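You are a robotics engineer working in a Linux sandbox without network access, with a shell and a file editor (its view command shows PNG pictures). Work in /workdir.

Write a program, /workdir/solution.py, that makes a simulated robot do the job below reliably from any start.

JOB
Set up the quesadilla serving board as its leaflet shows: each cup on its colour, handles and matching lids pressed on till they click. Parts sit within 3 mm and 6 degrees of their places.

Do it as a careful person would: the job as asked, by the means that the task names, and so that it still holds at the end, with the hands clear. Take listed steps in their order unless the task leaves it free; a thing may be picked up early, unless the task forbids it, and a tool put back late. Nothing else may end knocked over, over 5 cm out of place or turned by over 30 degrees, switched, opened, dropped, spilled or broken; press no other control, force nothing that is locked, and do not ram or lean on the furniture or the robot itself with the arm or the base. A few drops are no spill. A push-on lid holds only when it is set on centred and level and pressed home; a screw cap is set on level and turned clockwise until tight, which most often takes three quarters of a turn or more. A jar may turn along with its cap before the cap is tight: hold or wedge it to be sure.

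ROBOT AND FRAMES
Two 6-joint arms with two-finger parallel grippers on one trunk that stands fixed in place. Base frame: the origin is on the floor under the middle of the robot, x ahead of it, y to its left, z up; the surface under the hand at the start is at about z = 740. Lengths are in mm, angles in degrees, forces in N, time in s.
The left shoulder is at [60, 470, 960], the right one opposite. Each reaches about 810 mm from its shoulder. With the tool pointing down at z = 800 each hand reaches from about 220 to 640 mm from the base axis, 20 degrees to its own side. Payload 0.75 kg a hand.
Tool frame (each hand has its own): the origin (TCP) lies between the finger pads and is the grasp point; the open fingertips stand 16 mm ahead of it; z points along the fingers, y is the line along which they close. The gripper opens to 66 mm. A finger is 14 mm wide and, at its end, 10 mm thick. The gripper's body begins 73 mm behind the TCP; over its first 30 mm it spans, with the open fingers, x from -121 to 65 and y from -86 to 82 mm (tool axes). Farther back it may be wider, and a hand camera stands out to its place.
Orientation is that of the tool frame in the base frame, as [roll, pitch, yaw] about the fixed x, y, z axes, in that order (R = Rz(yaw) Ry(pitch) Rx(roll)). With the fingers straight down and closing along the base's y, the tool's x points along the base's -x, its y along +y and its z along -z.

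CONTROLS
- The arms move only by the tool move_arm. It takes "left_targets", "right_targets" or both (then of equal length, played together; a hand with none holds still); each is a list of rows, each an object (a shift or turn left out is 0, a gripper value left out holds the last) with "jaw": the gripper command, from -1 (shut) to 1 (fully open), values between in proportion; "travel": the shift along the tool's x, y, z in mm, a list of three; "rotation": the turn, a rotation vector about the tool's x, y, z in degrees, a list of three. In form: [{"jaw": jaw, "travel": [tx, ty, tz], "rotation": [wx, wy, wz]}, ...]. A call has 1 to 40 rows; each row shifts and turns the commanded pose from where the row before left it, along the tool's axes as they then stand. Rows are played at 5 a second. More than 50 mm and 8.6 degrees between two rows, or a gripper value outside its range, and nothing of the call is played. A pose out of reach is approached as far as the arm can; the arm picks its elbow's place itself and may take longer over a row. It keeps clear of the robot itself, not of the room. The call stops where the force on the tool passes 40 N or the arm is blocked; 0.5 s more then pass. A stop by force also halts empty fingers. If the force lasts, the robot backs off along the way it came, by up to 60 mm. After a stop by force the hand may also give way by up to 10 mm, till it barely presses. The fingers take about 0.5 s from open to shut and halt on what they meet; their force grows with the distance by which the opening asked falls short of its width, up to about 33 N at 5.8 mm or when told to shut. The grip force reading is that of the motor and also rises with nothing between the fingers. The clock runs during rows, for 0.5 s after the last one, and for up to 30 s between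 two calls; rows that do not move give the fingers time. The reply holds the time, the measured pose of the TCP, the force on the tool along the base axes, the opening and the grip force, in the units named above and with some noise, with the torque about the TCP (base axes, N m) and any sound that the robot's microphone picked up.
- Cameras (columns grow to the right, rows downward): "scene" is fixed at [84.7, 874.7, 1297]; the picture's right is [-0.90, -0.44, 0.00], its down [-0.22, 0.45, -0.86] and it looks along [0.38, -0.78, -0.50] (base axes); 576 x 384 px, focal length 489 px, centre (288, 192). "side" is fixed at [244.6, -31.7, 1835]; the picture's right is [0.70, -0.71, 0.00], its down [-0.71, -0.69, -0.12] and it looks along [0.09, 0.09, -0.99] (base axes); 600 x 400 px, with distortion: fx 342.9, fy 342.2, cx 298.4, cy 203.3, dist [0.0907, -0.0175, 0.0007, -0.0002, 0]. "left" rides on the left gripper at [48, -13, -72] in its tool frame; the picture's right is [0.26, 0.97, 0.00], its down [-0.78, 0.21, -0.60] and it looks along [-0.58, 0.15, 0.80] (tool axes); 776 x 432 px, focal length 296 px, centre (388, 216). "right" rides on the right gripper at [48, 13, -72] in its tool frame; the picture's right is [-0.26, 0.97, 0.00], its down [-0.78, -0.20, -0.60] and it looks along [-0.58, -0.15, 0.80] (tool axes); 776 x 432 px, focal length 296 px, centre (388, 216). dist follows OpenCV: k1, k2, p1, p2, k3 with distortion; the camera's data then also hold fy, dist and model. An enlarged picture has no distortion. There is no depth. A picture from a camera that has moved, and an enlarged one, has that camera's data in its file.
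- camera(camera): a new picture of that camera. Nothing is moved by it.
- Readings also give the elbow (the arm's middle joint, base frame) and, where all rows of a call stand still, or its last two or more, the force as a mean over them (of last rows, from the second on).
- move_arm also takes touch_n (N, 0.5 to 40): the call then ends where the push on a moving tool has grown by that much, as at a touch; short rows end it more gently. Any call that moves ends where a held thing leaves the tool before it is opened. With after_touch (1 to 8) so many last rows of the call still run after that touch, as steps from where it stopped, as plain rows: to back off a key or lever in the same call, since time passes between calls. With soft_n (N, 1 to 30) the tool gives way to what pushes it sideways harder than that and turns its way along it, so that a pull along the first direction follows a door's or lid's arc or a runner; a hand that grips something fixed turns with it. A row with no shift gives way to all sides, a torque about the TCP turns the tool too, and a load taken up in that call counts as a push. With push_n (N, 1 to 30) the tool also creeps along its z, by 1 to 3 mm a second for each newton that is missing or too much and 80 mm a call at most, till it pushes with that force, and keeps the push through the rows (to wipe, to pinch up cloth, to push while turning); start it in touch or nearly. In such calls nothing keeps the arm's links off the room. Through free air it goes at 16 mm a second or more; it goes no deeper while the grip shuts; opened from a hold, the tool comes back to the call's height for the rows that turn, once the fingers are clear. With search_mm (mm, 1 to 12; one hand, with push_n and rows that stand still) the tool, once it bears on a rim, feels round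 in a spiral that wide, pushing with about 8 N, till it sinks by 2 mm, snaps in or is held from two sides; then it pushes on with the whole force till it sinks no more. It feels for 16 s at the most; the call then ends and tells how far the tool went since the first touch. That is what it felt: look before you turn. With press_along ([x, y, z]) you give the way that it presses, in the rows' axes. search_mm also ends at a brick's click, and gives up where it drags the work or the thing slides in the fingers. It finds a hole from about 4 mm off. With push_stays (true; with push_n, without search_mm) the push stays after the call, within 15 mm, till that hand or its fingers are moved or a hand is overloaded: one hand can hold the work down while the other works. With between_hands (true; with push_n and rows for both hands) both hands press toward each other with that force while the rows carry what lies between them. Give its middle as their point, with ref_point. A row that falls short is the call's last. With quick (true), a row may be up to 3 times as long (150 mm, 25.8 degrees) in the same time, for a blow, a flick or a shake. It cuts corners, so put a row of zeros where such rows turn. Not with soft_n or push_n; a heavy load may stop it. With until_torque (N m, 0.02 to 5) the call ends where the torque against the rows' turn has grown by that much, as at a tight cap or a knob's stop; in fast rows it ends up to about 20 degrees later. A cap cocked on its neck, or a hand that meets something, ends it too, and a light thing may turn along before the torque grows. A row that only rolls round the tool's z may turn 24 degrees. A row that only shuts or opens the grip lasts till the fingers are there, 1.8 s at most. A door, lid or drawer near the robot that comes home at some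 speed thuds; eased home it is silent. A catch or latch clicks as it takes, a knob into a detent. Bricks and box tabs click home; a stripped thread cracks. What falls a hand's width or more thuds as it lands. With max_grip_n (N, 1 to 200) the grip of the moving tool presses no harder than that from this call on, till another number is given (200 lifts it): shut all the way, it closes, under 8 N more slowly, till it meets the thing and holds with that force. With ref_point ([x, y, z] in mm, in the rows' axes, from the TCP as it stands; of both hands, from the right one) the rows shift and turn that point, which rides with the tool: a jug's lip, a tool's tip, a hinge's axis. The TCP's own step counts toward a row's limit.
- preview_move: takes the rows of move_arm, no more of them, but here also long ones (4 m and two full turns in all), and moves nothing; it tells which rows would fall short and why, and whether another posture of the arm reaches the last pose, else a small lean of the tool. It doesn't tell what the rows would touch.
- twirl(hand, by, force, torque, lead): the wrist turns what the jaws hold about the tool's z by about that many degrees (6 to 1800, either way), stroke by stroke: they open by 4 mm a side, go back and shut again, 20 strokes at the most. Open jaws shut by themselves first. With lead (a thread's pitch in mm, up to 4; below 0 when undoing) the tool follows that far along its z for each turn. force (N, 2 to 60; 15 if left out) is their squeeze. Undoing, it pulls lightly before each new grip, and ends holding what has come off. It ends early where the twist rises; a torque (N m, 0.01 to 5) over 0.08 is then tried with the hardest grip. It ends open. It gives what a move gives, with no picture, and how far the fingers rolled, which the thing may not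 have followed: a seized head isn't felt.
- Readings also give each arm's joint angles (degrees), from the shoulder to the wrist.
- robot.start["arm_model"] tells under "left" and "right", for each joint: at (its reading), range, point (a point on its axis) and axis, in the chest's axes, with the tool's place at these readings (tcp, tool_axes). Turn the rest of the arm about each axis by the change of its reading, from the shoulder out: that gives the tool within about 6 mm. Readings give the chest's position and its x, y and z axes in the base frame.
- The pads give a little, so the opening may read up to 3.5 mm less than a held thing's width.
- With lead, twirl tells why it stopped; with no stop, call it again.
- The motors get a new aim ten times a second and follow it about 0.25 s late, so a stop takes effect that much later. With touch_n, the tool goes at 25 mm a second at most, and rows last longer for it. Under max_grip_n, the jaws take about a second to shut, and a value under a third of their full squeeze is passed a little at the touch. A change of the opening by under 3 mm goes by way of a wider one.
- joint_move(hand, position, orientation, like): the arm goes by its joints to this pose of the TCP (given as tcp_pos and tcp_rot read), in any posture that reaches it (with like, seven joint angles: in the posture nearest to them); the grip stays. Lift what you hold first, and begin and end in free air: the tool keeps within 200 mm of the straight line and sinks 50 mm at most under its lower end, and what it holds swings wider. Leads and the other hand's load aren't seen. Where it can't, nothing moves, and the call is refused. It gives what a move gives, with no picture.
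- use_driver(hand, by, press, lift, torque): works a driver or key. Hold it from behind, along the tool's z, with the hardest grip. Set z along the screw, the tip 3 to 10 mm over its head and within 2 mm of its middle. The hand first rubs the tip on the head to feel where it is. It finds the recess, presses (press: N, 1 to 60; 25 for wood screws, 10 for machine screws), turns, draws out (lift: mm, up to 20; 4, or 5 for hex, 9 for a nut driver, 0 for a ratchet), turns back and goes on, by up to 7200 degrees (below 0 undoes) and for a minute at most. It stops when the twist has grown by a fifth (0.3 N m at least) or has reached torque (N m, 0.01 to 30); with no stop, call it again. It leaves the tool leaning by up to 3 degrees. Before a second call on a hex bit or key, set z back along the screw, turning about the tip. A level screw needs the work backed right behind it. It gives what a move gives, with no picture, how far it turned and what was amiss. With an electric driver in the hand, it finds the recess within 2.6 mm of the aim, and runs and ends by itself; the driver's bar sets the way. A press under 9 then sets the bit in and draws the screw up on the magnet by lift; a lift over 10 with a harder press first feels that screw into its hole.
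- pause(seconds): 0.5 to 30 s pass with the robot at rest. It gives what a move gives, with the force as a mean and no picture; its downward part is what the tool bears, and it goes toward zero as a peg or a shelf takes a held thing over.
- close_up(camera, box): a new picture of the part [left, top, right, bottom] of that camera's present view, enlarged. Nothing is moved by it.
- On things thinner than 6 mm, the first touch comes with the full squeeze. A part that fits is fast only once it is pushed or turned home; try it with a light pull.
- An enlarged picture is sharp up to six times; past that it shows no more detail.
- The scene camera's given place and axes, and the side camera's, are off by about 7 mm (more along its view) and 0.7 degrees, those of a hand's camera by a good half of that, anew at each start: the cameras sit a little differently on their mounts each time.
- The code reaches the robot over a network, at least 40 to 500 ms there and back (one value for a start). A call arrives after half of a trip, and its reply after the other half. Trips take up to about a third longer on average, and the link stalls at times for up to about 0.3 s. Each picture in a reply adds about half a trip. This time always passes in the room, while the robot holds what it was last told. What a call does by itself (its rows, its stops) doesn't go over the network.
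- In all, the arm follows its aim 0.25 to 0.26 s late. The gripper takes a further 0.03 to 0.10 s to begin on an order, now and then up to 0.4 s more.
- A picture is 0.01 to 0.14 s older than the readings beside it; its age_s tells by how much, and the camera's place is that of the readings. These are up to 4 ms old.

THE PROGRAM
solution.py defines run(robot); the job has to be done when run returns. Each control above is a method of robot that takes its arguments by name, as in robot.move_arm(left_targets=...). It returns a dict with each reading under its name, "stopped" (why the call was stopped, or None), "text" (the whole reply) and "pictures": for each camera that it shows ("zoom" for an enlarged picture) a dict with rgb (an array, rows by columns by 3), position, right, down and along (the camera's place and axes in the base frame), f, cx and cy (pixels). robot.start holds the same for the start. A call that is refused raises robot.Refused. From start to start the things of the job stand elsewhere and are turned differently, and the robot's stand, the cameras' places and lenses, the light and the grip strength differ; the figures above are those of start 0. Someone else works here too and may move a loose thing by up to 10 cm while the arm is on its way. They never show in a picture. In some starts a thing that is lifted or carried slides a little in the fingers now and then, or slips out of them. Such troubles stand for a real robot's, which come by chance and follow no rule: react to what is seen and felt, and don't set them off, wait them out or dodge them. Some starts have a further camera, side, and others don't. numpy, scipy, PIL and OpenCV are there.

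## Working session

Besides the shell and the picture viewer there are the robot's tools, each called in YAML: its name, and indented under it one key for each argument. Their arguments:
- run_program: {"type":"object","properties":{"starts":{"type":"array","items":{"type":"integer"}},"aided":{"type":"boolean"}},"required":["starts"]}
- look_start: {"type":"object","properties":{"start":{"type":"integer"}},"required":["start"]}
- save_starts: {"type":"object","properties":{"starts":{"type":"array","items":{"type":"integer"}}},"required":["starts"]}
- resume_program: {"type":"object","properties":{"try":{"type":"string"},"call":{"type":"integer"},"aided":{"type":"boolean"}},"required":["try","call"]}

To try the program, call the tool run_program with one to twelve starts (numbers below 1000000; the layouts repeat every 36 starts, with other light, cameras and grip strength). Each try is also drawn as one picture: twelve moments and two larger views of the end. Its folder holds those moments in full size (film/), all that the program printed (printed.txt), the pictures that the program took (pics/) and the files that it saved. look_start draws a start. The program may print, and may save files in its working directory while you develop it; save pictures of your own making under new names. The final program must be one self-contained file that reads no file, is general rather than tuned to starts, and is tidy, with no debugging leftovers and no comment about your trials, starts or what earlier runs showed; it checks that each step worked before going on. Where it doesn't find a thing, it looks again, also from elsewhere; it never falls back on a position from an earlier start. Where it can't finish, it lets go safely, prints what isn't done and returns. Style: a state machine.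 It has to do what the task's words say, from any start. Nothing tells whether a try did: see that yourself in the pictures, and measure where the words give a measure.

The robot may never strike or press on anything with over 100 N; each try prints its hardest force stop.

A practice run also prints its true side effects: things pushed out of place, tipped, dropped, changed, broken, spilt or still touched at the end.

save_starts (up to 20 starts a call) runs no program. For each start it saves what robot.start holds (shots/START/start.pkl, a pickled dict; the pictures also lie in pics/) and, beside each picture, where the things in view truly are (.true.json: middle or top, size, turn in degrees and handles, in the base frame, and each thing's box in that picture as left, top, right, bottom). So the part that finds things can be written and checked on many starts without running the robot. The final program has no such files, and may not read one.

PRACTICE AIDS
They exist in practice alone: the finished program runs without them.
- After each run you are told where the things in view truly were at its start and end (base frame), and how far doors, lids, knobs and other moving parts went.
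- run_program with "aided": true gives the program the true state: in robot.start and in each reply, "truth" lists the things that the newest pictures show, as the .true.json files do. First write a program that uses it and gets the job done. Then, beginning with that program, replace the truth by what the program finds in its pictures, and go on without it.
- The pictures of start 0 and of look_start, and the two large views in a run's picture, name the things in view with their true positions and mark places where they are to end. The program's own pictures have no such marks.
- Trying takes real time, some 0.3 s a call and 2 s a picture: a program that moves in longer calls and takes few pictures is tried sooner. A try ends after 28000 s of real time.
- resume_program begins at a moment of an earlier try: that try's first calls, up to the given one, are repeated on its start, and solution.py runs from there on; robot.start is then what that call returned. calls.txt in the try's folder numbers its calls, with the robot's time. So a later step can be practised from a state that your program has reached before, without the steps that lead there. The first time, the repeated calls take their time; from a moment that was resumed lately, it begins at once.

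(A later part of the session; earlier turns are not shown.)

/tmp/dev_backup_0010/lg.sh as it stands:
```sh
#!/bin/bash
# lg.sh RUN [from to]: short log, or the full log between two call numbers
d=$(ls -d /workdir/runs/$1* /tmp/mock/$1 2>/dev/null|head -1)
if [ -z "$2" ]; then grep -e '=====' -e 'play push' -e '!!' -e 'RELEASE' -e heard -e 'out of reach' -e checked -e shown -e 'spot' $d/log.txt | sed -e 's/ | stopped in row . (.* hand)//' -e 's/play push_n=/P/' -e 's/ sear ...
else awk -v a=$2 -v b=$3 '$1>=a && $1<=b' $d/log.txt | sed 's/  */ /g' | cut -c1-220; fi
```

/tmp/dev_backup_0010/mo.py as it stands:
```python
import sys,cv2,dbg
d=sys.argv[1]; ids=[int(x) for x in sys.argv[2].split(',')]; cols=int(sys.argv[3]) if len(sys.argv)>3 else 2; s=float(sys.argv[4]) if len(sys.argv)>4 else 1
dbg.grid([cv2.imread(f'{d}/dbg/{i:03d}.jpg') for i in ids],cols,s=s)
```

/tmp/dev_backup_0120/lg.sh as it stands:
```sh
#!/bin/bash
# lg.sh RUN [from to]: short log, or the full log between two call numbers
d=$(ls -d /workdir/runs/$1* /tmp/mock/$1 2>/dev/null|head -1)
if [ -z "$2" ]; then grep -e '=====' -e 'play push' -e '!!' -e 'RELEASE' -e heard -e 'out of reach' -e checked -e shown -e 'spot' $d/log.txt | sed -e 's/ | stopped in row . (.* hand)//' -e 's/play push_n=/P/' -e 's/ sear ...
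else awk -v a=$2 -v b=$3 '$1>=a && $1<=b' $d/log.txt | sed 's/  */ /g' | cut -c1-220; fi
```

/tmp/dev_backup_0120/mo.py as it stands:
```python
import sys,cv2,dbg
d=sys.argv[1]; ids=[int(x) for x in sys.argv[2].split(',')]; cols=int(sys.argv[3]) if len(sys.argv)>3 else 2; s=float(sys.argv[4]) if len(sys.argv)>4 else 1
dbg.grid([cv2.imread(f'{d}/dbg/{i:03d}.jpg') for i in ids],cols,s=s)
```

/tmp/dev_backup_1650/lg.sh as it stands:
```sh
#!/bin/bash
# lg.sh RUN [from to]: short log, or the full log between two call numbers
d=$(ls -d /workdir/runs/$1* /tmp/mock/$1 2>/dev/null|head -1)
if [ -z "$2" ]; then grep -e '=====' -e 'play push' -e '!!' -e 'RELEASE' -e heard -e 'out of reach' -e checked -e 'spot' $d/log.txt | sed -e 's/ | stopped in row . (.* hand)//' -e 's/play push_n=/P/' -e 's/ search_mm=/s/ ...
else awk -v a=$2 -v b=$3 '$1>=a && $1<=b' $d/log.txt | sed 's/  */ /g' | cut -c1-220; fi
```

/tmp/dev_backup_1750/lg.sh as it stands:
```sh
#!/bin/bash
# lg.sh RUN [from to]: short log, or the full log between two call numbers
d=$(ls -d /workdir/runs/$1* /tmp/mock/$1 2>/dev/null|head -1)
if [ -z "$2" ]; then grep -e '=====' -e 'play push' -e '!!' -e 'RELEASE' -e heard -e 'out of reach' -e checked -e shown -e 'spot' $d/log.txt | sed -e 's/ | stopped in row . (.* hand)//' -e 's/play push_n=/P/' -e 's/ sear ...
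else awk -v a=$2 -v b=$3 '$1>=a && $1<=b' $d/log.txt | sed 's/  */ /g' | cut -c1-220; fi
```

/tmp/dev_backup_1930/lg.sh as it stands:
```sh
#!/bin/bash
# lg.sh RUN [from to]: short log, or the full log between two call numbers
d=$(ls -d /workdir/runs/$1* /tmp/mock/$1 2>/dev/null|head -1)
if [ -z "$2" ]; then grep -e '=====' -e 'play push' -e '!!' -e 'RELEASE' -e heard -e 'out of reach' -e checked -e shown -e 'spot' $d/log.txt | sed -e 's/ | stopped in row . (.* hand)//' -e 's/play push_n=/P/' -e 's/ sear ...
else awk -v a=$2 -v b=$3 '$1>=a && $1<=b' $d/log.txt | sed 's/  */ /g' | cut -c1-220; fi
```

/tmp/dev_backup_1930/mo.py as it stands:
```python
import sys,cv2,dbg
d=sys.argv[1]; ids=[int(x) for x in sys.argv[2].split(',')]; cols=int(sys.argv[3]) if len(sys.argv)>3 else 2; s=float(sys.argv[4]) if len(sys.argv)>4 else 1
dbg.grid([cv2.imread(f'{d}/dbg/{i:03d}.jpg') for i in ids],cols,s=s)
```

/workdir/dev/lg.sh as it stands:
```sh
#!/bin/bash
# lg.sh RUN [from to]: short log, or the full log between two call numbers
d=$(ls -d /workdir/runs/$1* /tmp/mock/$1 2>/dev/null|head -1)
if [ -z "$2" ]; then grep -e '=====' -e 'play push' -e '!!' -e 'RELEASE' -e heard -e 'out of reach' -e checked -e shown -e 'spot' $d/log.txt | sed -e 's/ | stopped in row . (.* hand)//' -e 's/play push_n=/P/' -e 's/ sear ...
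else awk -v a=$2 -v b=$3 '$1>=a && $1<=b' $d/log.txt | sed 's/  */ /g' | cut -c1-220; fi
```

run_program:
  starts: [20,21,22,23,24,25,26,27]

```text
start 20: the program ran to its end; ended at 1436 s after 834 calls; force stops 0; side effects: none; picture: runs/029_start20/film.png
truly, at the start (base frame, mm): serving board middle [400.0, -73.0, 757.0], turned -94.0 degrees; divider middle [397.0, 245.0, 769.0], turned -90.0 degrees; divider middle [397.0, 215.0, 769.0], turned -90.0 degrees; divider middle [397.0, 185.0, 769.0], turned -90.0 degrees; divider middle [397.0, 155.0, 769.0], turned -90.0 degrees; divider middle [397.0, 125.0, 769.0], turned -90.0 degrees; dip spoon middle [317.0, 235.0, 786.0], turned -90.0 degrees; dip spoon middle [317.0, 185.0, 786.0], turned -90.0 degrees; dip spoon middle [317.0, 135.0, 786.0], turned -90.0 degrees; toasted quesadilla middle [573.0, 239.0, 770.0], turned -94.0 degrees; toasted quesadilla middle [353.0, 284.0, 766.0], turned -82.0 degrees; toasted quesadilla middle [567.0, 171.0, 770.0], turned -94.0 degrees; toasted quesadilla middle [585.0, 33.0, 766.0], turned -42.0 degrees; salsa cup middle [465.0, -314.0, 757.0], turned -110.0 degrees; sour cream cup middle [327.0, -441.0, 757.0], turned 162.0 degrees; guacamole cup middle [367.0, -286.0, 757.0], turned -91.0 degrees
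truly, at the end (base frame, mm): serving board middle [401.0, -73.0, 757.0], turned -94.0 degrees; divider middle [401.0, -77.0, 775.0], turned 86.0 degrees; divider middle [402.0, -48.0, 775.0], turned 86.0 degrees; divider middle [405.0, -19.0, 775.0], turned 86.0 degrees; divider middle [407.0, 9.0, 775.0], turned -94.0 degrees; divider middle [409.0, 39.0, 775.0], turned -94.0 degrees; dip spoon middle [330.0, -173.0, 790.0], turned -97.0 degrees; dip spoon middle [393.0, -177.0, 790.0], turned -95.0 degrees; dip spoon middle [455.0, -182.0, 790.0], turned -93.0 degrees; toasted quesadilla middle [401.0, -62.0, 790.0], turned 86.0 degrees; toasted quesadilla middle [405.0, -4.0, 790.0], turned 86.0 degrees; toasted quesadilla middle [402.0, -33.0, 790.0], turned -94.0 degrees; toasted quesadilla middle [407.0, 25.0, 790.0], turned 86.0 degrees; salsa cup middle [334.0, -122.0, 772.0], turned -70.0 degrees; sour cream cup middle [397.0, -127.0, 772.0], turned 115.0 degrees; guacamole cup middle [460.0, -131.0, 772.0], turned -65.0 degrees
834 834 calls 1212

start 21: the program ran to its end; ended at 1416 s after 832 calls; force stops 0; side effects: none; picture: runs/029_start21/film.png
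truly, at the start (base frame, mm): serving board middle [397.0, 72.0, 757.0], turned -90.0 degrees; divider middle [382.0, 408.0, 769.0], turned -89.0 degrees; divider middle [382.0, 378.0, 769.0], turned -89.0 degrees; divider middle [383.0, 348.0, 769.0], turned -89.0 degrees; divider middle [383.0, 318.0, 769.0], turned -89.0 degrees; divider middle [384.0, 288.0, 769.0], turned -89.0 degrees; dip spoon middle [302.0, 396.0, 786.0], turned -89.0 degrees; dip spoon middle [303.0, 346.0, 786.0], turned -89.0 degrees; dip spoon middle [304.0, 296.0, 786.0], turned -89.0 degrees; toasted quesadilla middle [552.0, 380.0, 770.0], turned -96.0 degrees; toasted quesadilla middle [548.0, 346.0, 770.0], turned -96.0 degrees; toasted quesadilla middle [545.0, 312.0, 770.0], turned -96.0 degrees; toasted quesadilla middle [588.0, 175.0, 766.0], turned -61.0 degrees; salsa cup middle [587.0, 0.0, 757.0], turned -35.0 degrees; sour cream cup middle [615.0, -315.0, 757.0], turned -152.0 degrees; guacamole cup middle [402.0, -182.0, 757.0], turned 132.0 degrees
truly, at the end (base frame, mm): serving board middle [397.0, 71.0, 757.0], turned -90.0 degrees; divider middle [397.0, 183.0, 775.0], turned -90.0 degrees; divider middle [397.0, 154.0, 775.0], turned -90.0 degrees; divider middle [397.0, 125.0, 775.0], turned -90.0 degrees; divider middle [397.0, 67.0, 775.0], turned -90.0 degrees; divider middle [397.0, 96.0, 775.0], turned -90.0 degrees; dip spoon middle [461.0, -33.0, 790.0], turned -90.0 degrees; dip spoon middle [334.0, -34.0, 790.0], turned -90.0 degrees; dip spoon middle [398.0, -34.0, 790.0], turned -89.0 degrees; toasted quesadilla middle [396.0, 81.0, 790.0], turned -90.0 degrees; toasted quesadilla middle [395.0, 112.0, 790.0], turned -90.0 degrees; toasted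 quesadilla middle [397.0, 138.0, 790.0], turned -90.0 degrees; toasted quesadilla middle [396.0, 169.0, 790.0], turned 91.0 degrees; salsa cup middle [333.0, 17.0, 772.0], turned -91.0 degrees; sour cream cup middle [398.0, 19.0, 772.0], turned -122.0 degrees; guacamole cup middle [461.0, 17.0, 772.0], turned 55.0 degrees
263 INSERT: the red cup seems to have moved in the fingers
288 INSERT: the red cup does not go down into its place
403 APPROACH: the red lid is not where it was
517 INSERT: the spoon seems to have moved in the fingers
832 832 calls 1252

start 22: the program ran to its end; ended at 1317 s after 788 calls; force stops 0; side effects: none; picture: runs/029_start22/film.png
truly, at the start (base frame, mm): serving board middle [377.0, 7.0, 757.0], turned -91.0 degrees; divider middle [401.0, 351.0, 769.0], turned -93.0 degrees; divider middle [399.0, 321.0, 769.0], turned -93.0 degrees; divider middle [398.0, 291.0, 769.0], turned -93.0 degrees; divider middle [396.0, 261.0, 769.0], turned -93.0 degrees; divider middle [394.0, 231.0, 769.0], turned -93.0 degrees; dip spoon middle [321.0, 345.0, 786.0], turned -93.0 degrees; dip spoon middle [318.0, 295.0, 786.0], turned -93.0 degrees; dip spoon middle [315.0, 246.0, 786.0], turned -93.0 degrees; toasted quesadilla middle [551.0, 306.0, 770.0], turned -94.0 degrees; toasted quesadilla middle [707.0, 284.0, 766.0], turned 60.0 degrees; toasted quesadilla middle [546.0, 238.0, 770.0], turned -94.0 degrees; toasted quesadilla middle [544.0, 204.0, 770.0], turned -94.0 degrees; salsa cup middle [573.0, -97.0, 757.0], turned 121.0 degrees; sour cream cup middle [424.0, -231.0, 757.0], turned -136.0 degrees; guacamole cup middle [291.0, -375.0, 757.0], turned -47.0 degrees
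truly, at the end (base frame, mm): serving board middle [378.0, 7.0, 757.0], turned -91.0 degrees; divider middle [379.0, 32.0, 775.0], turned -91.0 degrees; divider middle [380.0, 61.0, 775.0], turned -91.0 degrees; divider middle [381.0, 90.0, 775.0], turned -91.0 degrees; divider middle [381.0, 119.0, 775.0], turned -91.0 degrees; divider middle [379.0, 3.0, 775.0], turned -91.0 degrees; dip spoon middle [438.0, -100.0, 790.0], turned -92.0 degrees; dip spoon middle [376.0, -98.0, 790.0], turned -92.0 degrees; dip spoon middle [313.0, -96.0, 790.0], turned -91.0 degrees; toasted quesadilla middle [379.0, 19.0, 790.0], turned -91.0 degrees; toasted quesadilla middle [379.0, 105.0, 790.0], turned 89.0 degrees; toasted quesadilla middle [380.0, 47.0, 790.0], turned -91.0 degrees; toasted quesadilla middle [381.0, 76.0, 790.0], turned -91.0 degrees; salsa cup middle [315.0, -44.0, 772.0], turned -146.0 degrees; sour cream cup middle [378.0, -46.0, 772.0], turned -77.0 degrees; guacamole cup middle [440.0, -47.0, 772.0], turned -95.0 degrees
426 INSERT: the spoon does not go down into its place
788 788 calls 1119

start 23: the program ran to its end; ended at 1274 s after 742 calls; force stops 0; side effects: none; picture: runs/029_start23/film.png
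truly, at the start (base frame, mm): serving board middle [375.0, 84.0, 757.0], turned -88.0 degrees; divider middle [420.0, 418.0, 769.0], turned -111.0 degrees; divider middle [409.0, 390.0, 769.0], turned -111.0 degrees; divider middle [398.0, 362.0, 769.0], turned -111.0 degrees; divider middle [387.0, 334.0, 769.0], turned -111.0 degrees; divider middle [376.0, 306.0, 769.0], turned -111.0 degrees; dip spoon middle [342.0, 437.0, 786.0], turned -111.0 degrees; dip spoon middle [324.0, 391.0, 786.0], turned -111.0 degrees; dip spoon middle [305.0, 344.0, 786.0], turned -111.0 degrees; toasted quesadilla middle [624.0, 376.0, 766.0], turned -170.0 degrees; toasted quesadilla middle [540.0, 399.0, 770.0], turned -89.0 degrees; toasted quesadilla middle [540.0, 365.0, 770.0], turned -89.0 degrees; toasted quesadilla middle [654.0, 226.0, 766.0], turned -165.0 degrees; salsa cup middle [640.0, -16.0, 757.0], turned -120.0 degrees; sour cream cup middle [538.0, -138.0, 757.0], turned -3.0 degrees; guacamole cup middle [501.0, -280.0, 757.0], turned 25.0 degrees
truly, at the end (base frame, mm): serving board middle [375.0, 84.0, 757.0], turned -88.0 degrees; divider middle [371.0, 195.0, 775.0], turned -88.0 degrees; divider middle [373.0, 166.0, 775.0], turned -88.0 degrees; divider middle [373.0, 109.0, 775.0], turned -88.0 degrees; divider middle [375.0, 79.0, 775.0], turned -88.0 degrees; divider middle [373.0, 137.0, 775.0], turned -88.0 degrees; dip spoon middle [378.0, -22.0, 790.0], turned 91.0 degrees; dip spoon middle [440.0, -20.0, 790.0], turned 90.0 degrees; dip spoon middle [315.0, -23.0, 790.0], turned -89.0 degrees; toasted quesadilla middle [372.0, 153.0, 790.0], turned -88.0 degrees; toasted quesadilla middle [374.0, 94.0, 790.0], turned -88.0 degrees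; toasted quesadilla middle [373.0, 123.0, 790.0], turned -89.0 degrees; toasted quesadilla middle [372.0, 181.0, 790.0], turned 92.0 degrees; salsa cup middle [314.0, 29.0, 772.0], turned -86.0 degrees; sour cream cup middle [378.0, 30.0, 772.0], turned 13.0 degrees; guacamole cup middle [439.0, 32.0, 772.0], turned 74.0 degrees
268 INSERT: the red cup does not go down into its place
353 APPROACH: the green cup is not where it was
742 742 calls 1130

start 24: the program ran to its end; ended at 1266 s after 757 calls; force stops 0; side effects: none; picture: runs/029_start24/film.png
truly, at the start (base frame, mm): serving board middle [388.0, 59.0, 757.0], turned -87.0 degrees; divider middle [373.0, 410.0, 769.0], turned -90.0 degrees; divider middle [374.0, 380.0, 769.0], turned -90.0 degrees; divider middle [374.0, 350.0, 769.0], turned -90.0 degrees; divider middle [374.0, 320.0, 769.0], turned -90.0 degrees; divider middle [374.0, 290.0, 769.0], turned -90.0 degrees; dip spoon middle [294.0, 399.0, 786.0], turned -90.0 degrees; dip spoon middle [294.0, 349.0, 786.0], turned -90.0 degrees; dip spoon middle [294.0, 299.0, 786.0], turned -90.0 degrees; toasted quesadilla middle [541.0, 397.0, 770.0], turned -80.0 degrees; toasted quesadilla middle [547.0, 363.0, 770.0], turned -80.0 degrees; toasted quesadilla middle [724.0, 329.0, 766.0], turned -8.0 degrees; toasted quesadilla middle [554.0, 170.0, 766.0], turned -139.0 degrees; salsa cup middle [564.0, -248.0, 757.0], turned 107.0 degrees; sour cream cup middle [379.0, -176.0, 757.0], turned 54.0 degrees; guacamole cup middle [549.0, 25.0, 757.0], turned -173.0 degrees
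truly, at the end (base frame, mm): serving board middle [387.0, 60.0, 757.0], turned -87.0 degrees; divider middle [383.0, 144.0, 775.0], turned -87.0 degrees; divider middle [381.0, 172.0, 775.0], turned -87.0 degrees; divider middle [384.0, 115.0, 775.0], turned -87.0 degrees; divider middle [386.0, 85.0, 775.0], turned -87.0 degrees; divider middle [387.0, 56.0, 775.0], turned -87.0 degrees; dip spoon middle [455.0, -41.0, 790.0], turned -84.0 degrees; dip spoon middle [329.0, -47.0, 790.0], turned -87.0 degrees; dip spoon middle [392.0, -44.0, 790.0], turned -88.0 degrees; toasted quesadilla middle [385.0, 70.0, 790.0], turned -87.0 degrees; toasted quesadilla middle [386.0, 100.0, 790.0], turned -87.0 degrees; toasted quesadilla middle [381.0, 157.0, 790.0], turned 92.0 degrees; toasted quesadilla middle [384.0, 129.0, 790.0], turned -87.0 degrees; salsa cup middle [327.0, 4.0, 772.0], turned 141.0 degrees; sour cream cup middle [390.0, 7.0, 772.0], turned 117.0 degrees; guacamole cup middle [453.0, 11.0, 772.0], turned -154.0 degrees
757 757 calls 1069

start 25: the program ran to its end; ended at 1682 s after 863 calls; force stops 0; side effects: none; picture: runs/029_start25/film.png
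truly, at the start (base frame, mm): serving board middle [453.0, 72.0, 757.0], turned -87.0 degrees; divider middle [447.0, 395.0, 769.0], turned -90.0 degrees; divider middle [447.0, 365.0, 769.0], turned -90.0 degrees; divider middle [447.0, 335.0, 769.0], turned -90.0 degrees; divider middle [447.0, 305.0, 769.0], turned -90.0 degrees; divider middle [447.0, 275.0, 769.0], turned -90.0 degrees; dip spoon middle [367.0, 385.0, 786.0], turned -90.0 degrees; dip spoon middle [367.0, 335.0, 786.0], turned -90.0 degrees; dip spoon middle [367.0, 285.0, 786.0], turned -90.0 degrees; toasted quesadilla middle [699.0, 351.0, 766.0], turned 8.0 degrees; toasted quesadilla middle [503.0, 439.0, 766.0], turned -92.0 degrees; toasted quesadilla middle [605.0, 312.0, 770.0], turned -93.0 degrees; toasted quesadilla middle [612.0, 184.0, 766.0], turned 0.0 degrees; salsa cup middle [709.0, -140.0, 757.0], turned 171.0 degrees; sour cream cup middle [625.0, -40.0, 757.0], turned 75.0 degrees; guacamole cup middle [604.0, -296.0, 757.0], turned 12.0 degrees
truly, at the end (base frame, mm): serving board middle [453.0, 70.0, 757.0], turned -88.0 degrees; divider middle [453.0, 94.0, 775.0], turned -88.0 degrees; divider middle [451.0, 124.0, 775.0], turned -88.0 degrees; divider middle [450.0, 152.0, 775.0], turned -88.0 degrees; divider middle [449.0, 182.0, 775.0], turned -88.0 degrees; divider middle [454.0, 66.0, 775.0], turned -88.0 degrees; dip spoon middle [521.0, -32.0, 790.0], turned -88.0 degrees; dip spoon middle [395.0, -38.0, 790.0], turned -87.0 degrees; dip spoon middle [458.0, -35.0, 790.0], turned -87.0 degrees; toasted quesadilla middle [450.0, 138.0, 790.0], turned 92.0 degrees; toasted quesadilla middle [453.0, 80.0, 790.0], turned -87.0 degrees; toasted quesadilla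 middle [452.0, 110.0, 790.0], turned -87.0 degrees; toasted quesadilla middle [579.0, 183.0, 747.0], turned -179.0 degrees; salsa cup middle [393.0, 14.0, 772.0], turned 128.0 degrees; sour cream cup middle [456.0, 17.0, 772.0], turned 48.0 degrees; guacamole cup middle [519.0, 19.0, 772.0], turned -21.0 degrees
107 CHOOSE: no way found to bring a handle to its place
117 CHOOSE: no way found to bring a handle to its place
124 CHOOSE: no way found to bring a handle to its place
329 ALIGN: the right arm did not get there: stopped in row 10 (right hand): the held thing left the tool; the commanded pose is now the measured one
343 APPROACH: the green cup is not where it was
554 ALIGN: the spoon seems to have moved in the fingers
705 APPROACH: the quesadilla is not where it was
818 CHOOSE: no way found to bring a quesadilla to its place
832 CHOOSE: no way found to bring a quesadilla to its place
843 CHOOSE: no way found to bring a quesadilla to its place
862 Not done: a handle is not in its place.
862 Not done: a quesadilla is not in its place.
863 863 calls 1316

start 26: the program ran to its end; ended at 1968 s after 949 calls; force stops 0; side effects: none; picture: runs/029_start26/film.png
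truly, at the start (base frame, mm): serving board middle [406.0, -79.0, 757.0], turned -92.0 degrees; divider middle [397.0, 266.0, 769.0], turned -89.0 degrees; divider middle [398.0, 236.0, 769.0], turned -89.0 degrees; divider middle [399.0, 206.0, 769.0], turned -89.0 degrees; divider middle [400.0, 176.0, 769.0], turned -89.0 degrees; divider middle [401.0, 146.0, 769.0], turned -89.0 degrees; dip spoon middle [318.0, 254.0, 786.0], turned -89.0 degrees; dip spoon middle [319.0, 204.0, 786.0], turned -89.0 degrees; dip spoon middle [320.0, 154.0, 786.0], turned -89.0 degrees; toasted quesadilla middle [634.0, 213.0, 766.0], turned -12.0 degrees; toasted quesadilla middle [533.0, 193.0, 770.0], turned -93.0 degrees; toasted quesadilla middle [531.0, 159.0, 770.0], turned -93.0 degrees; toasted quesadilla middle [271.0, 76.0, 766.0], turned -178.0 degrees; salsa cup middle [287.0, -314.0, 757.0], turned 20.0 degrees; sour cream cup middle [496.0, -362.0, 757.0], turned -151.0 degrees; guacamole cup middle [348.0, -411.0, 757.0], turned -138.0 degrees
truly, at the end (base frame, mm): serving board middle [405.0, -80.0, 757.0], turned -91.0 degrees; divider middle [406.0, -84.0, 775.0], turned 89.0 degrees; divider middle [405.0, -55.0, 775.0], turned 89.0 degrees; divider middle [407.0, -27.0, 775.0], turned 89.0 degrees; divider middle [407.0, 3.0, 775.0], turned 89.0 degrees; divider middle [409.0, 32.0, 775.0], turned -91.0 degrees; dip spoon middle [403.0, -185.0, 790.0], turned -92.0 degrees; dip spoon middle [340.0, -183.0, 790.0], turned -92.0 degrees; dip spoon middle [466.0, -186.0, 790.0], turned -92.0 degrees; toasted quesadilla middle [407.0, 17.0, 790.0], turned 89.0 degrees; toasted quesadilla middle [406.0, -40.0, 790.0], turned -91.0 degrees; toasted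 quesadilla middle [406.0, -11.0, 790.0], turned -92.0 degrees; toasted quesadilla middle [405.0, -70.0, 790.0], turned 89.0 degrees; salsa cup middle [341.0, -132.0, 772.0], turned 46.0 degrees; sour cream cup middle [404.0, -133.0, 772.0], turned 146.0 degrees; guacamole cup middle [468.0, -135.0, 772.0], turned -125.0 degrees
368 INSERT: the red lid did not click
510 INSERT: the spoon seems to have moved in the fingers
599 INSERT: the spoon does not go down into its place
949 949 calls 1502

start 27: the program ran to its end; ended at 1645 s after 823 calls; force stops 0; side effects: none; picture: runs/029_start27/film.png
truly, at the start (base frame, mm): serving board middle [402.0, 13.0, 757.0], turned -96.0 degrees; divider middle [400.0, 338.0, 769.0], turned -94.0 degrees; divider middle [397.0, 308.0, 769.0], turned -94.0 degrees; divider middle [395.0, 278.0, 769.0], turned -94.0 degrees; divider middle [393.0, 248.0, 769.0], turned -94.0 degrees; divider middle [391.0, 218.0, 769.0], turned -94.0 degrees; dip spoon middle [319.0, 333.0, 786.0], turned -94.0 degrees; dip spoon middle [316.0, 284.0, 786.0], turned -94.0 degrees; dip spoon middle [312.0, 234.0, 786.0], turned -94.0 degrees; toasted quesadilla middle [551.0, 343.0, 770.0], turned -97.0 degrees; toasted quesadilla middle [547.0, 309.0, 770.0], turned -97.0 degrees; toasted quesadilla middle [543.0, 275.0, 770.0], turned -97.0 degrees; toasted quesadilla middle [600.0, 36.0, 766.0], turned -152.0 degrees; salsa cup middle [399.0, -237.0, 757.0], turned 7.0 degrees; sour cream cup middle [434.0, -354.0, 757.0], turned -63.0 degrees; guacamole cup middle [280.0, -236.0, 757.0], turned 63.0 degrees
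truly, at the end (base frame, mm): serving board middle [402.0, 13.0, 757.0], turned -96.0 degrees; divider middle [405.0, 37.0, 775.0], turned -96.0 degrees; divider middle [408.0, 66.0, 775.0], turned -96.0 degrees; divider middle [411.0, 95.0, 775.0], turned -96.0 degrees; divider middle [414.0, 124.0, 775.0], turned -96.0 degrees; divider middle [402.0, 8.0, 775.0], turned -96.0 degrees; dip spoon middle [454.0, -98.0, 790.0], turned -97.0 degrees; dip spoon middle [391.0, -92.0, 790.0], turned -96.0 degrees; dip spoon middle [328.0, -86.0, 790.0], turned -96.0 degrees; toasted quesadilla middle [405.0, 51.0, 790.0], turned -96.0 degrees; toasted quesadilla middle [409.0, 81.0, 790.0], turned -96.0 degrees; toasted quesadilla middle [403.0, 24.0, 790.0], turned -96.0 degrees; toasted quesadilla middle [411.0, 110.0, 790.0], turned -95.0 degrees; salsa cup middle [334.0, -34.0, 772.0], turned 31.0 degrees; sour cream cup middle [396.0, -40.0, 772.0], turned -115.0 degrees; guacamole cup middle [459.0, -47.0, 772.0], turned 145.0 degrees
435 INSERT: the spoon seems to have moved in the fingers
534 INSERT: the spoon does not go down into its place
602 INSERT: the spoon does not go down into its place
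769 GRASP: the hand does not get to the quesadilla
823 823 calls 1328
```

```bash
cd /workdir/dev; ls /workdir/runs/029_start25; bash lg.sh 029_start25 | awk '$1<135' | cut -c1-200; bash lg.sh 029_start25 | awk '$1>640' | cut -c1-150
```

```text
calls.txt
dbg
film
film.png
log.txt
pics
printed.txt
rec.pkl
snaps.pkl
solution.py
52 spot rack 0.69(450,333,-90) 0.68(450,333,-90) 0.22(309,333,89) 0.17(426,-363,0) 0.14(325,347,76) 0.14(494,-435,-97) 0.09(396,-362,-1)
52 spot handle 0.76(662,179,106) 0.74(662,179,106) 0.73(633,47,43) 0.48(622,39,43) 0.35(648,62,43) 0.30(653,207,106) 0.27(309,-177,90)
52 spot red cup 0.48(713,-142,0) 0.43(714,-143,0) 0.36(712,-143,0) 0.36(714,-142,0) 0.34(475,-249,0) 0.29(468,-247,0) 0.27(472,-249,0)
52 spot white cup 0.78(628,-41,0) 0.36(339,-279,0) 0.25(763,194,0) 0.24(752,168,0) 0.20(762,-443,0) 0.18(754,-394,0) 0.16(604,-441,0)
52 spot green cup 0.74(608,-296,0) 0.65(608,-296,0) 0.58(608,-296,0) 0.57(608,-296,0) 0.57(608,-296,0) 0.29(387,-205,0) 0.29(388,-201,0)
52 spot red lid 0.90(473,-247,0) 0.71(473,-247,0) 0.67(473,-248,0) 0.65(473,-248,0) 0.64(473,-247,0) 0.40(734,-146,0) 0.40(734,-146,0)
52 spot white lid 0.92(338,-282,0) 0.25(762,-33,0) 0.24(778,-404,0) 0.23(778,94,0) 0.23(377,-447,0) 0.21(612,-460,0) 0.21(779,-447,0)
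52 spot green lid 0.87(384,-201,0) 0.78(384,-201,0) 0.71(384,-201,0)
52 spot quesadilla 0.81(610,310,-3) 0.74(615,181,89) 0.72(508,436,-3) 0.70(702,349,98) 0.54(608,310,-2) 0.53(613,199,100) 0.52(487,435,6)
56 spot red cup 0.57(714,-141,0) 0.50(714,-140,0) 0.45(714,-141,0) 0.42(714,-140,0) 0.41(714,-141,0) 0.39(714,-141,0) 0.14(764,-1,0)
56 ===== handle from [662.6 179.5 739.6] to [-40.0 -72.0] RELAY left cost 12.5 lean 32 open 61
76 -- RELEASE height 1.7 off [0.7 0.1]
81 checked handle [-0.0 -0.1 -0.2 -0.0 -0.0 0.1] - 
81 ===== handle from [382.7 106.2 763.7] to [143.0 0.0] right cost 2.0 lean 32 open 32
102 P14s3.0 [460.8 -76.0 806.6] op 13.0 F [-2.4 -2.0 3.1] went [-0.7, -4.5, -10.6] | heard: snap: sank
102 -- RELEASE height -0.1 off [ 1.4 -2.1]
107 checked handle [ 0.2 -0.2 0.0 -0.0 -0.0 0.1] ok 
107 !! CHOOSE: no way found to bring a handle to its place
117 spot handle 0.80(633,47,43) 0.50(624,40,43) 0.49(633,47,43) 0.31(602,19,42) 0.30(582,-3,46) 0.26(662,74,42) 0.25(606,247,-2)
117 !! CHOOSE: no way found to bring a handle to its place
124 spot handle 0.80(633,47,43) 0.80(633,48,43) 0.43(644,58,43) 0.32(605,22,42) 0.29(584,-4,49) 0.24(607,277,175) 0.24(605,246,175)
124 !! CHOOSE: no way found to bring a handle to its place
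131 spot handle 0.80(633,47,43) 0.49(633,47,43) 0.32(614,30,43) 0.30(603,20,42) 0.28(583,-4,49) 0.26(606,247,-3) 0.23(658,71,42)
131 ===== divider from [449.9 273.1 745.8] to [4.0 0.0] left cost 0.3 lean 8 open 18
648 shown quesadilla [ 2.4 0.0 0.6 0.5 -1.1 0.2]
659 -- RELEASE height 2.6 off [ 0.3 -0.7]
667 checked quesadilla [ 0.8 -0.3 -0.2 -0.2 -0.0 0.4] ok 
667 ===== quesadilla from [610.9 310.7 741.9] to [-39.5 0.0] left cost 2.9 lean 8 open 25
684 shown quesadilla [ 0.6 -0.4 -13.8 -0.0 -4.9 0.2]
695 -- RELEASE height 0.4 off [-0.2 -0.2]
703 checked quesadilla [ 0.4 0.4 -0.1 -0.0 -0.0 0.5] ok 
703 ===== quesadilla from [615.8 181.7 740.4] to [-68.5 0.0] left cost 8.2 lean 24 open 32
705 !! APPROACH: the quesadilla is not where it was
714 spot quesadilla 0.14(767,38,108)
714 ===== quesadilla from [702.3 349.4 740.7] to [-68.5 0.0] left cost 13.7 lean 32 open 47
732 shown quesadilla [ 0.4 0.0 1.3 -0.4 1.6 0.6]
743 -- RELEASE height 1.6 off [-0.4 -0.2]
751 checked quesadilla [-0.6 0.1 -0.0 0.2 0.0 0.0] ok 
755 spot quesadilla 
759 spot quesadilla 0.05(735,73,158) 0.04(733,26,152)
763 spot quesadilla 
767 spot quesadilla 0.09(765,39,108)
771 spot quesadilla 0.04(394,556,67) 0.03(419,598,63)
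775 spot quesadilla 0.10(583,498,89) 0.10(583,497,89) 0.10(594,581,61) 0.08(354,570,89) 0.07(658,497,97) 0.06(354,544,89) 0.04(595,548,75)
779 spot quesadilla 0.15(454,469,0) 0.12(375,711,90) 0.10(412,470,-178) 0.10(370,755,98) 0.10(207,657,89) 0.08(506,504,90) 0.08(207,622,89)
783 spot quesadilla 0.17(617,475,4) 0.14(640,470,0) 0.13(362,552,89) 0.10(592,514,89) 0.09(361,699,89) 0.08(363,698,89) 0.08(363,751,89)
790 spot quesadilla 0.14(229,-369,89) 0.13(294,-370,89) 0.10(294,-371,89) 0.09(294,-400,90) 0.08(294,-341,89) 0.06(252,-386,19) 0.04(241,-388,12)
794 spot quesadilla 0.15(774,66,84) 0.15(764,0,81) 0.13(774,60,80) 0.11(769,33,82) 0.10(742,0,50) 0.08(761,84,113) 0.06(707,60,162)
798 spot quesadilla 0.12(295,-482,89) 0.05(251,-505,8) 0.05(227,-482,81) 0.04(258,-495,32)
802 spot quesadilla 
806 spot quesadilla 0.07(206,-556,88) 0.06(252,-623,2) 0.06(252,-508,-1) 0.05(199,-523,80) 0.05(208,-597,118) 0.05(202,-518,72) 0.05(293,-622,7)
810 spot quesadilla 
818 spot_fallen quesadilla 0.69[582.8 180.8 750.6] lean 84 0.67[582.6 180.6 751.4] lean 82 0.58[583.2 181.5 753.7] lean 78 TRUE []
818 !! CHOOSE: no way found to bring a quesadilla to its place
832 spot_fallen quesadilla 0.68[582.2 180.7 748.9] lean 86 0.66[582.0 180.8 750.1] lean 84 0.66[582.1 180.7 750.0] lean 84 TRUE []
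832 !! CHOOSE: no way found to bring a quesadilla to its place
843 spot_fallen quesadilla 0.66[582.0 180.5 750.1] lean 84 0.66[582.0 180.5 750.1] lean 84 0.65[582.0 180.5 750.3] lean 84 TRUE []
843 !! CHOOSE: no way found to bring a quesadilla to its place
854 spot_fallen quesadilla 0.67[582.0 180.6 750.1] lean 84 0.67[582.0 180.6 750.1] lean 84 0.67[582.0 180.6 750.0] lean 84 TRUE []
858 checked spoon [-0.0 0.2 0.1 0.2 -0.0 1.7] ok 
858 checked spoon [-0.2 0.3 0.2 -0.4 0.3 0.0] ok 
858 checked spoon [-0.2 0.6 0.0 -0.1 -0.4 -0.4] ok 
862 checked quesadilla [-0.8 0.1 -0.0 0.2 0.0 -0.1] ok 
862 checked quesadilla [ 0.4 0.4 -0.1 -0.0 -0.0 0.6] ok 
862 checked quesadilla [ 1.1 -0.3 -0.3 -0.2 0.0 0.6] ok 
862 !! Not done: a handle is not in its place.
862 !! Not done: a quesadilla is not in its place.
863 !! 863 calls 1316
```

View /workdir/runs/029_start25/film.png

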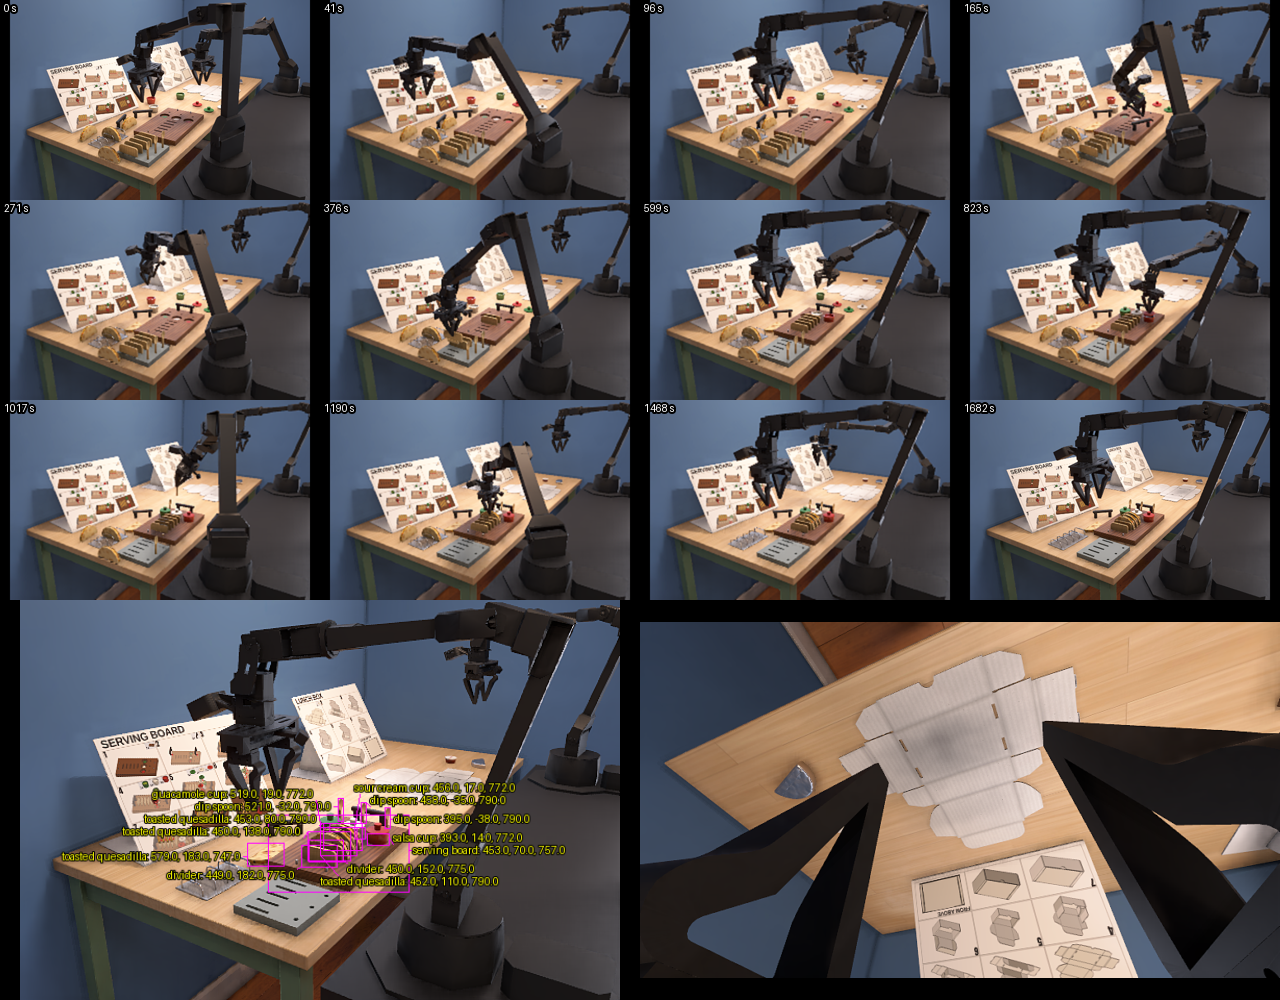

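```bash
cd /workdir/dev; cat snaps.py | head -40; bash lg.sh 029_start25 56 70 | cut -c1-150; python mo.py /workdir/runs/029_start25 1,2,3,4 2 1
```

```text
"views of a run with the things as believed then"
import pickle, rec, sol as S, numpy as np
KINDS={k.title:k for k in [S.BOARD,S.RACK,S.HANDLE,S.DIVIDER,S.SPOON,S.QUESADILLA,*S.CUPS.values(),*S.LIDS.values()]}
class Run:
        s.snaps=[]
        with open(path+'/snaps.pkl','rb') as f:
            try:
                while True: s.snaps.append(pickle.load(f))
            except EOFError: pass
        s.calls=[c for c in rec.load(path) if not isinstance(c[2],str)]; s.by={x['n']:x for x in s.snaps}
        s.cal={x['hand']:x['cal'] for x in s.snaps}
    def picture(s,x): return rec.unpack(s.calls[x['n']][2])['pictures'][x['hand']]
    def view(s,x):
        C=S.Calibration(x['hand']); C.values,C.mount=s.cal[x['hand']] if x['state']=='CALIBRATE' else x['cal']
        return C.view(s.picture(x),S.fingers(round(x['op'])))
    def world(s,x):
        W=S.World(); allt=[W.board,W.rack]+W.parts
        for t,(name,T,c) in zip(allt,x['things']):
            t.carrier=t.local=None
            if T is not None: t.put(T,{'board':W.board,'rack':W.rack}.get(c))
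            t.where=c
        return W,allt
56 spot red cup 0.57(714,-141,0) 0.50(714,-140,0) 0.45(714,-141,0) 0.42(714,-140,0) 0.41(714,-141,0) 0.39(714,-141,0) 0.14(764,-1,0)
56 ===== handle from [662.6 179.5 739.6] to [-40.0 -72.0] RELAY left cost 12.5 lean 32 open 61
57 move r 16 [ 340.0 -500.0 1030.0] err [0.6 2.9 1.1] 0.3 Fz 0.0 op 65.9 
58 move l 1 [ 337.7 502.2 1031.4] err [-2.0 0.9 2.4] 0.3 Fz -2.3 op 65.8 
60 move l 15 [636.7 191.6 844.3] err [-1.0 0.1 -1.6] 0.4 Fz 1.5 op 65.8 
61 fit 1 handle sup 0.72 seen 141 share 0.85 d [ 0.2 0.3 -0.1 0.0 0.0 0.1] at [662.2 179.6 739.9]
62 move l 3 [651.8 184.5 811.6] err [-0.7 -0.8 -0.5] 0.5 Fz 2.4 op 65.8 
63 fit 2 handle sup 0.84 seen 117 share 0.70 d [-0.0 0.3 0.4 0.0 0.1 -0.3] at [662.0 179.5 740.4]
63 -- GRASP
64 move l 3 [656.4 182.2 801.5] err [0.7 0.4 0.9] 0.2 Fz 1.4 op 61.0 
65 move l 4 [660.2 180.4 787.8] err [-0.4 0.7 -0.1] 0.3 Fz 1.9 op 61.0 
66 move l 3 [660.2 180.4 782.8] err [-0.0 -0.2 -0.5] 0.3 Fz 2.0 op 61.0 
67 play max_grip_n=200 [660.0 180.5 782.3] op 12.5 grip 32.7 F [-2.1 1.8 2.2] 
68 move l 3 [660.0 180.5 790.3] err [-0.6 0.1 -2.3] 0.5 Fz -3.4 op 12.5 
69 move l 5 [660.0 180.5 827.3] err [-0.5 -1.4 -3.3] 0.8 Fz -4.2 op 12.4 
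69 -- ALIGN
70 move l 21 [383.7 108.4 878.5] err [1.6 0.2 0.3] 0.7 Fz 2.9 op 12.4 
```

View /tmp/m.png

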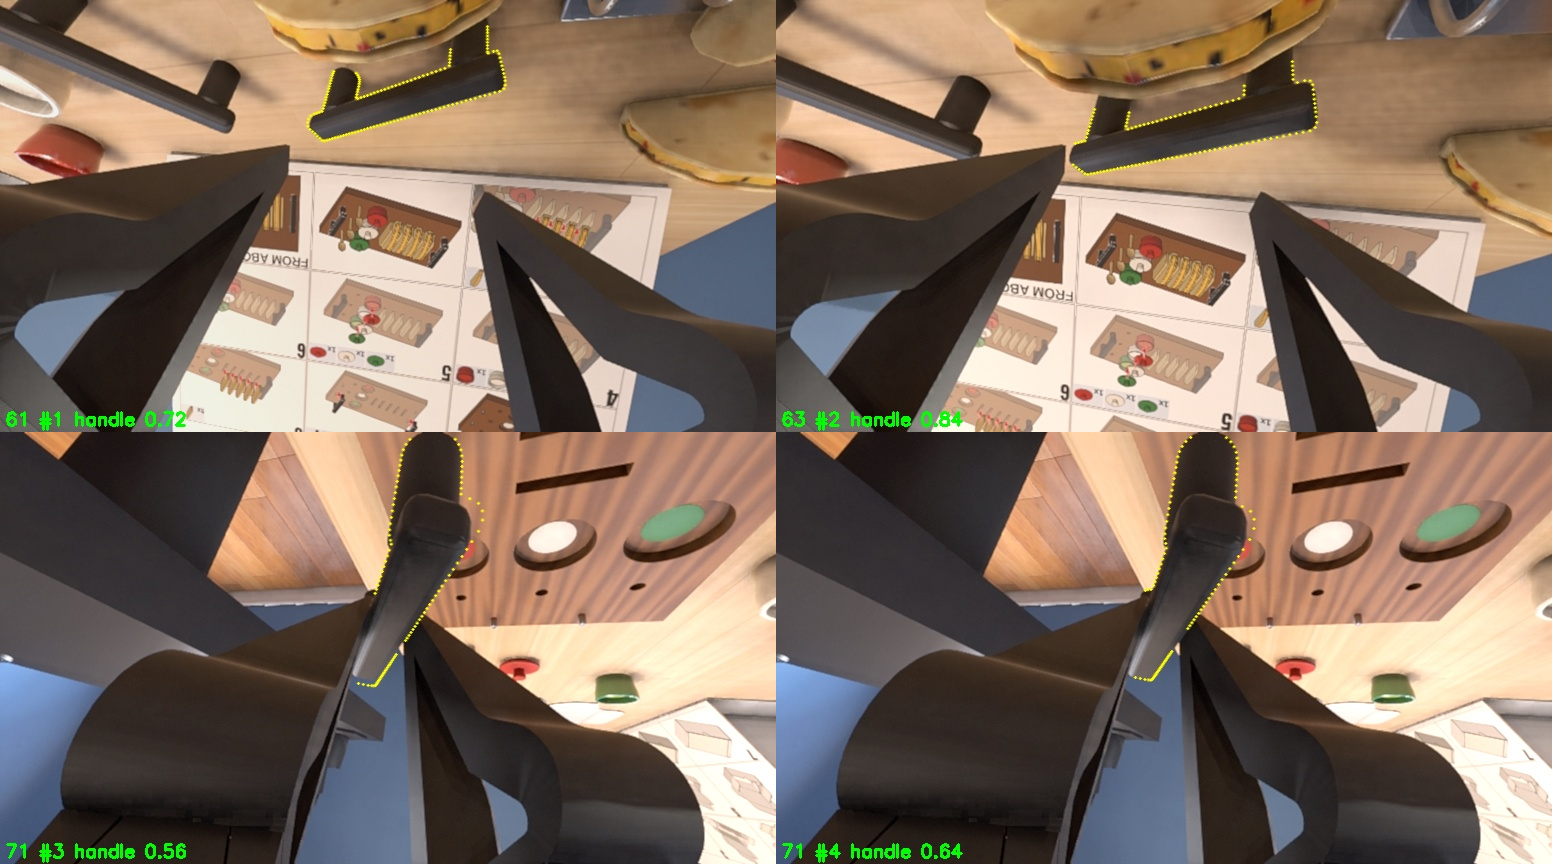

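```bash
cd /workdir/dev; ls; wc -l p[0-9]_*.py; ls /workdir/runs | tail -12
```

```text
__pycache__
a1.py
b1.py
b2.py
base.py
build.py
c1.py
c2.py
cmdlog.py
cs.py
data.py
dbg.py
devlog.py
ds.py
e.py
e1.py
e2.py
e3.py
ed.py
fds.py
fitdim.py
fl.py
j2.py
j3.py
j4.py
j5.py
joints.py
l1.py
lg.sh
mo.py
mock.py
mode.py
old
p1_geom.py
p2_shapes.py
p3_seeing.py
p4_arm.py
p5_plan.py
p6_world.py
p7_job.py
q1.py
q2.py
q3.py
q4.py
q5.py
rec.py
replay.py
s1.py
s2.py
sc.py
shapes_fit.py
snaps.py
sol.py
t10.py
t11.py
t12.py
t13.py
t14.py
t15.py
t16.py
t17.py
t18.py
t19.py
t20.py
t21.py
t22.py
t23.py
t24.py
t25.py
t26.py
t4.py
t5.py
t6.py
t7.py
t8.py
t9.py
tw2.py
tworld.py
v0.py
x1.py
x2.py
x3.py
   467 p1_geom.py
   165 p2_shapes.py
   303 p3_seeing.py
   243 p4_arm.py
   178 p5_plan.py
   182 p6_world.py
   664 p7_job.py
  2202 total
028_start116
028_start117
028_start118
028_start119
029_start20
029_start21
029_start22
029_start23
029_start24
029_start25
029_start26
029_start27
```

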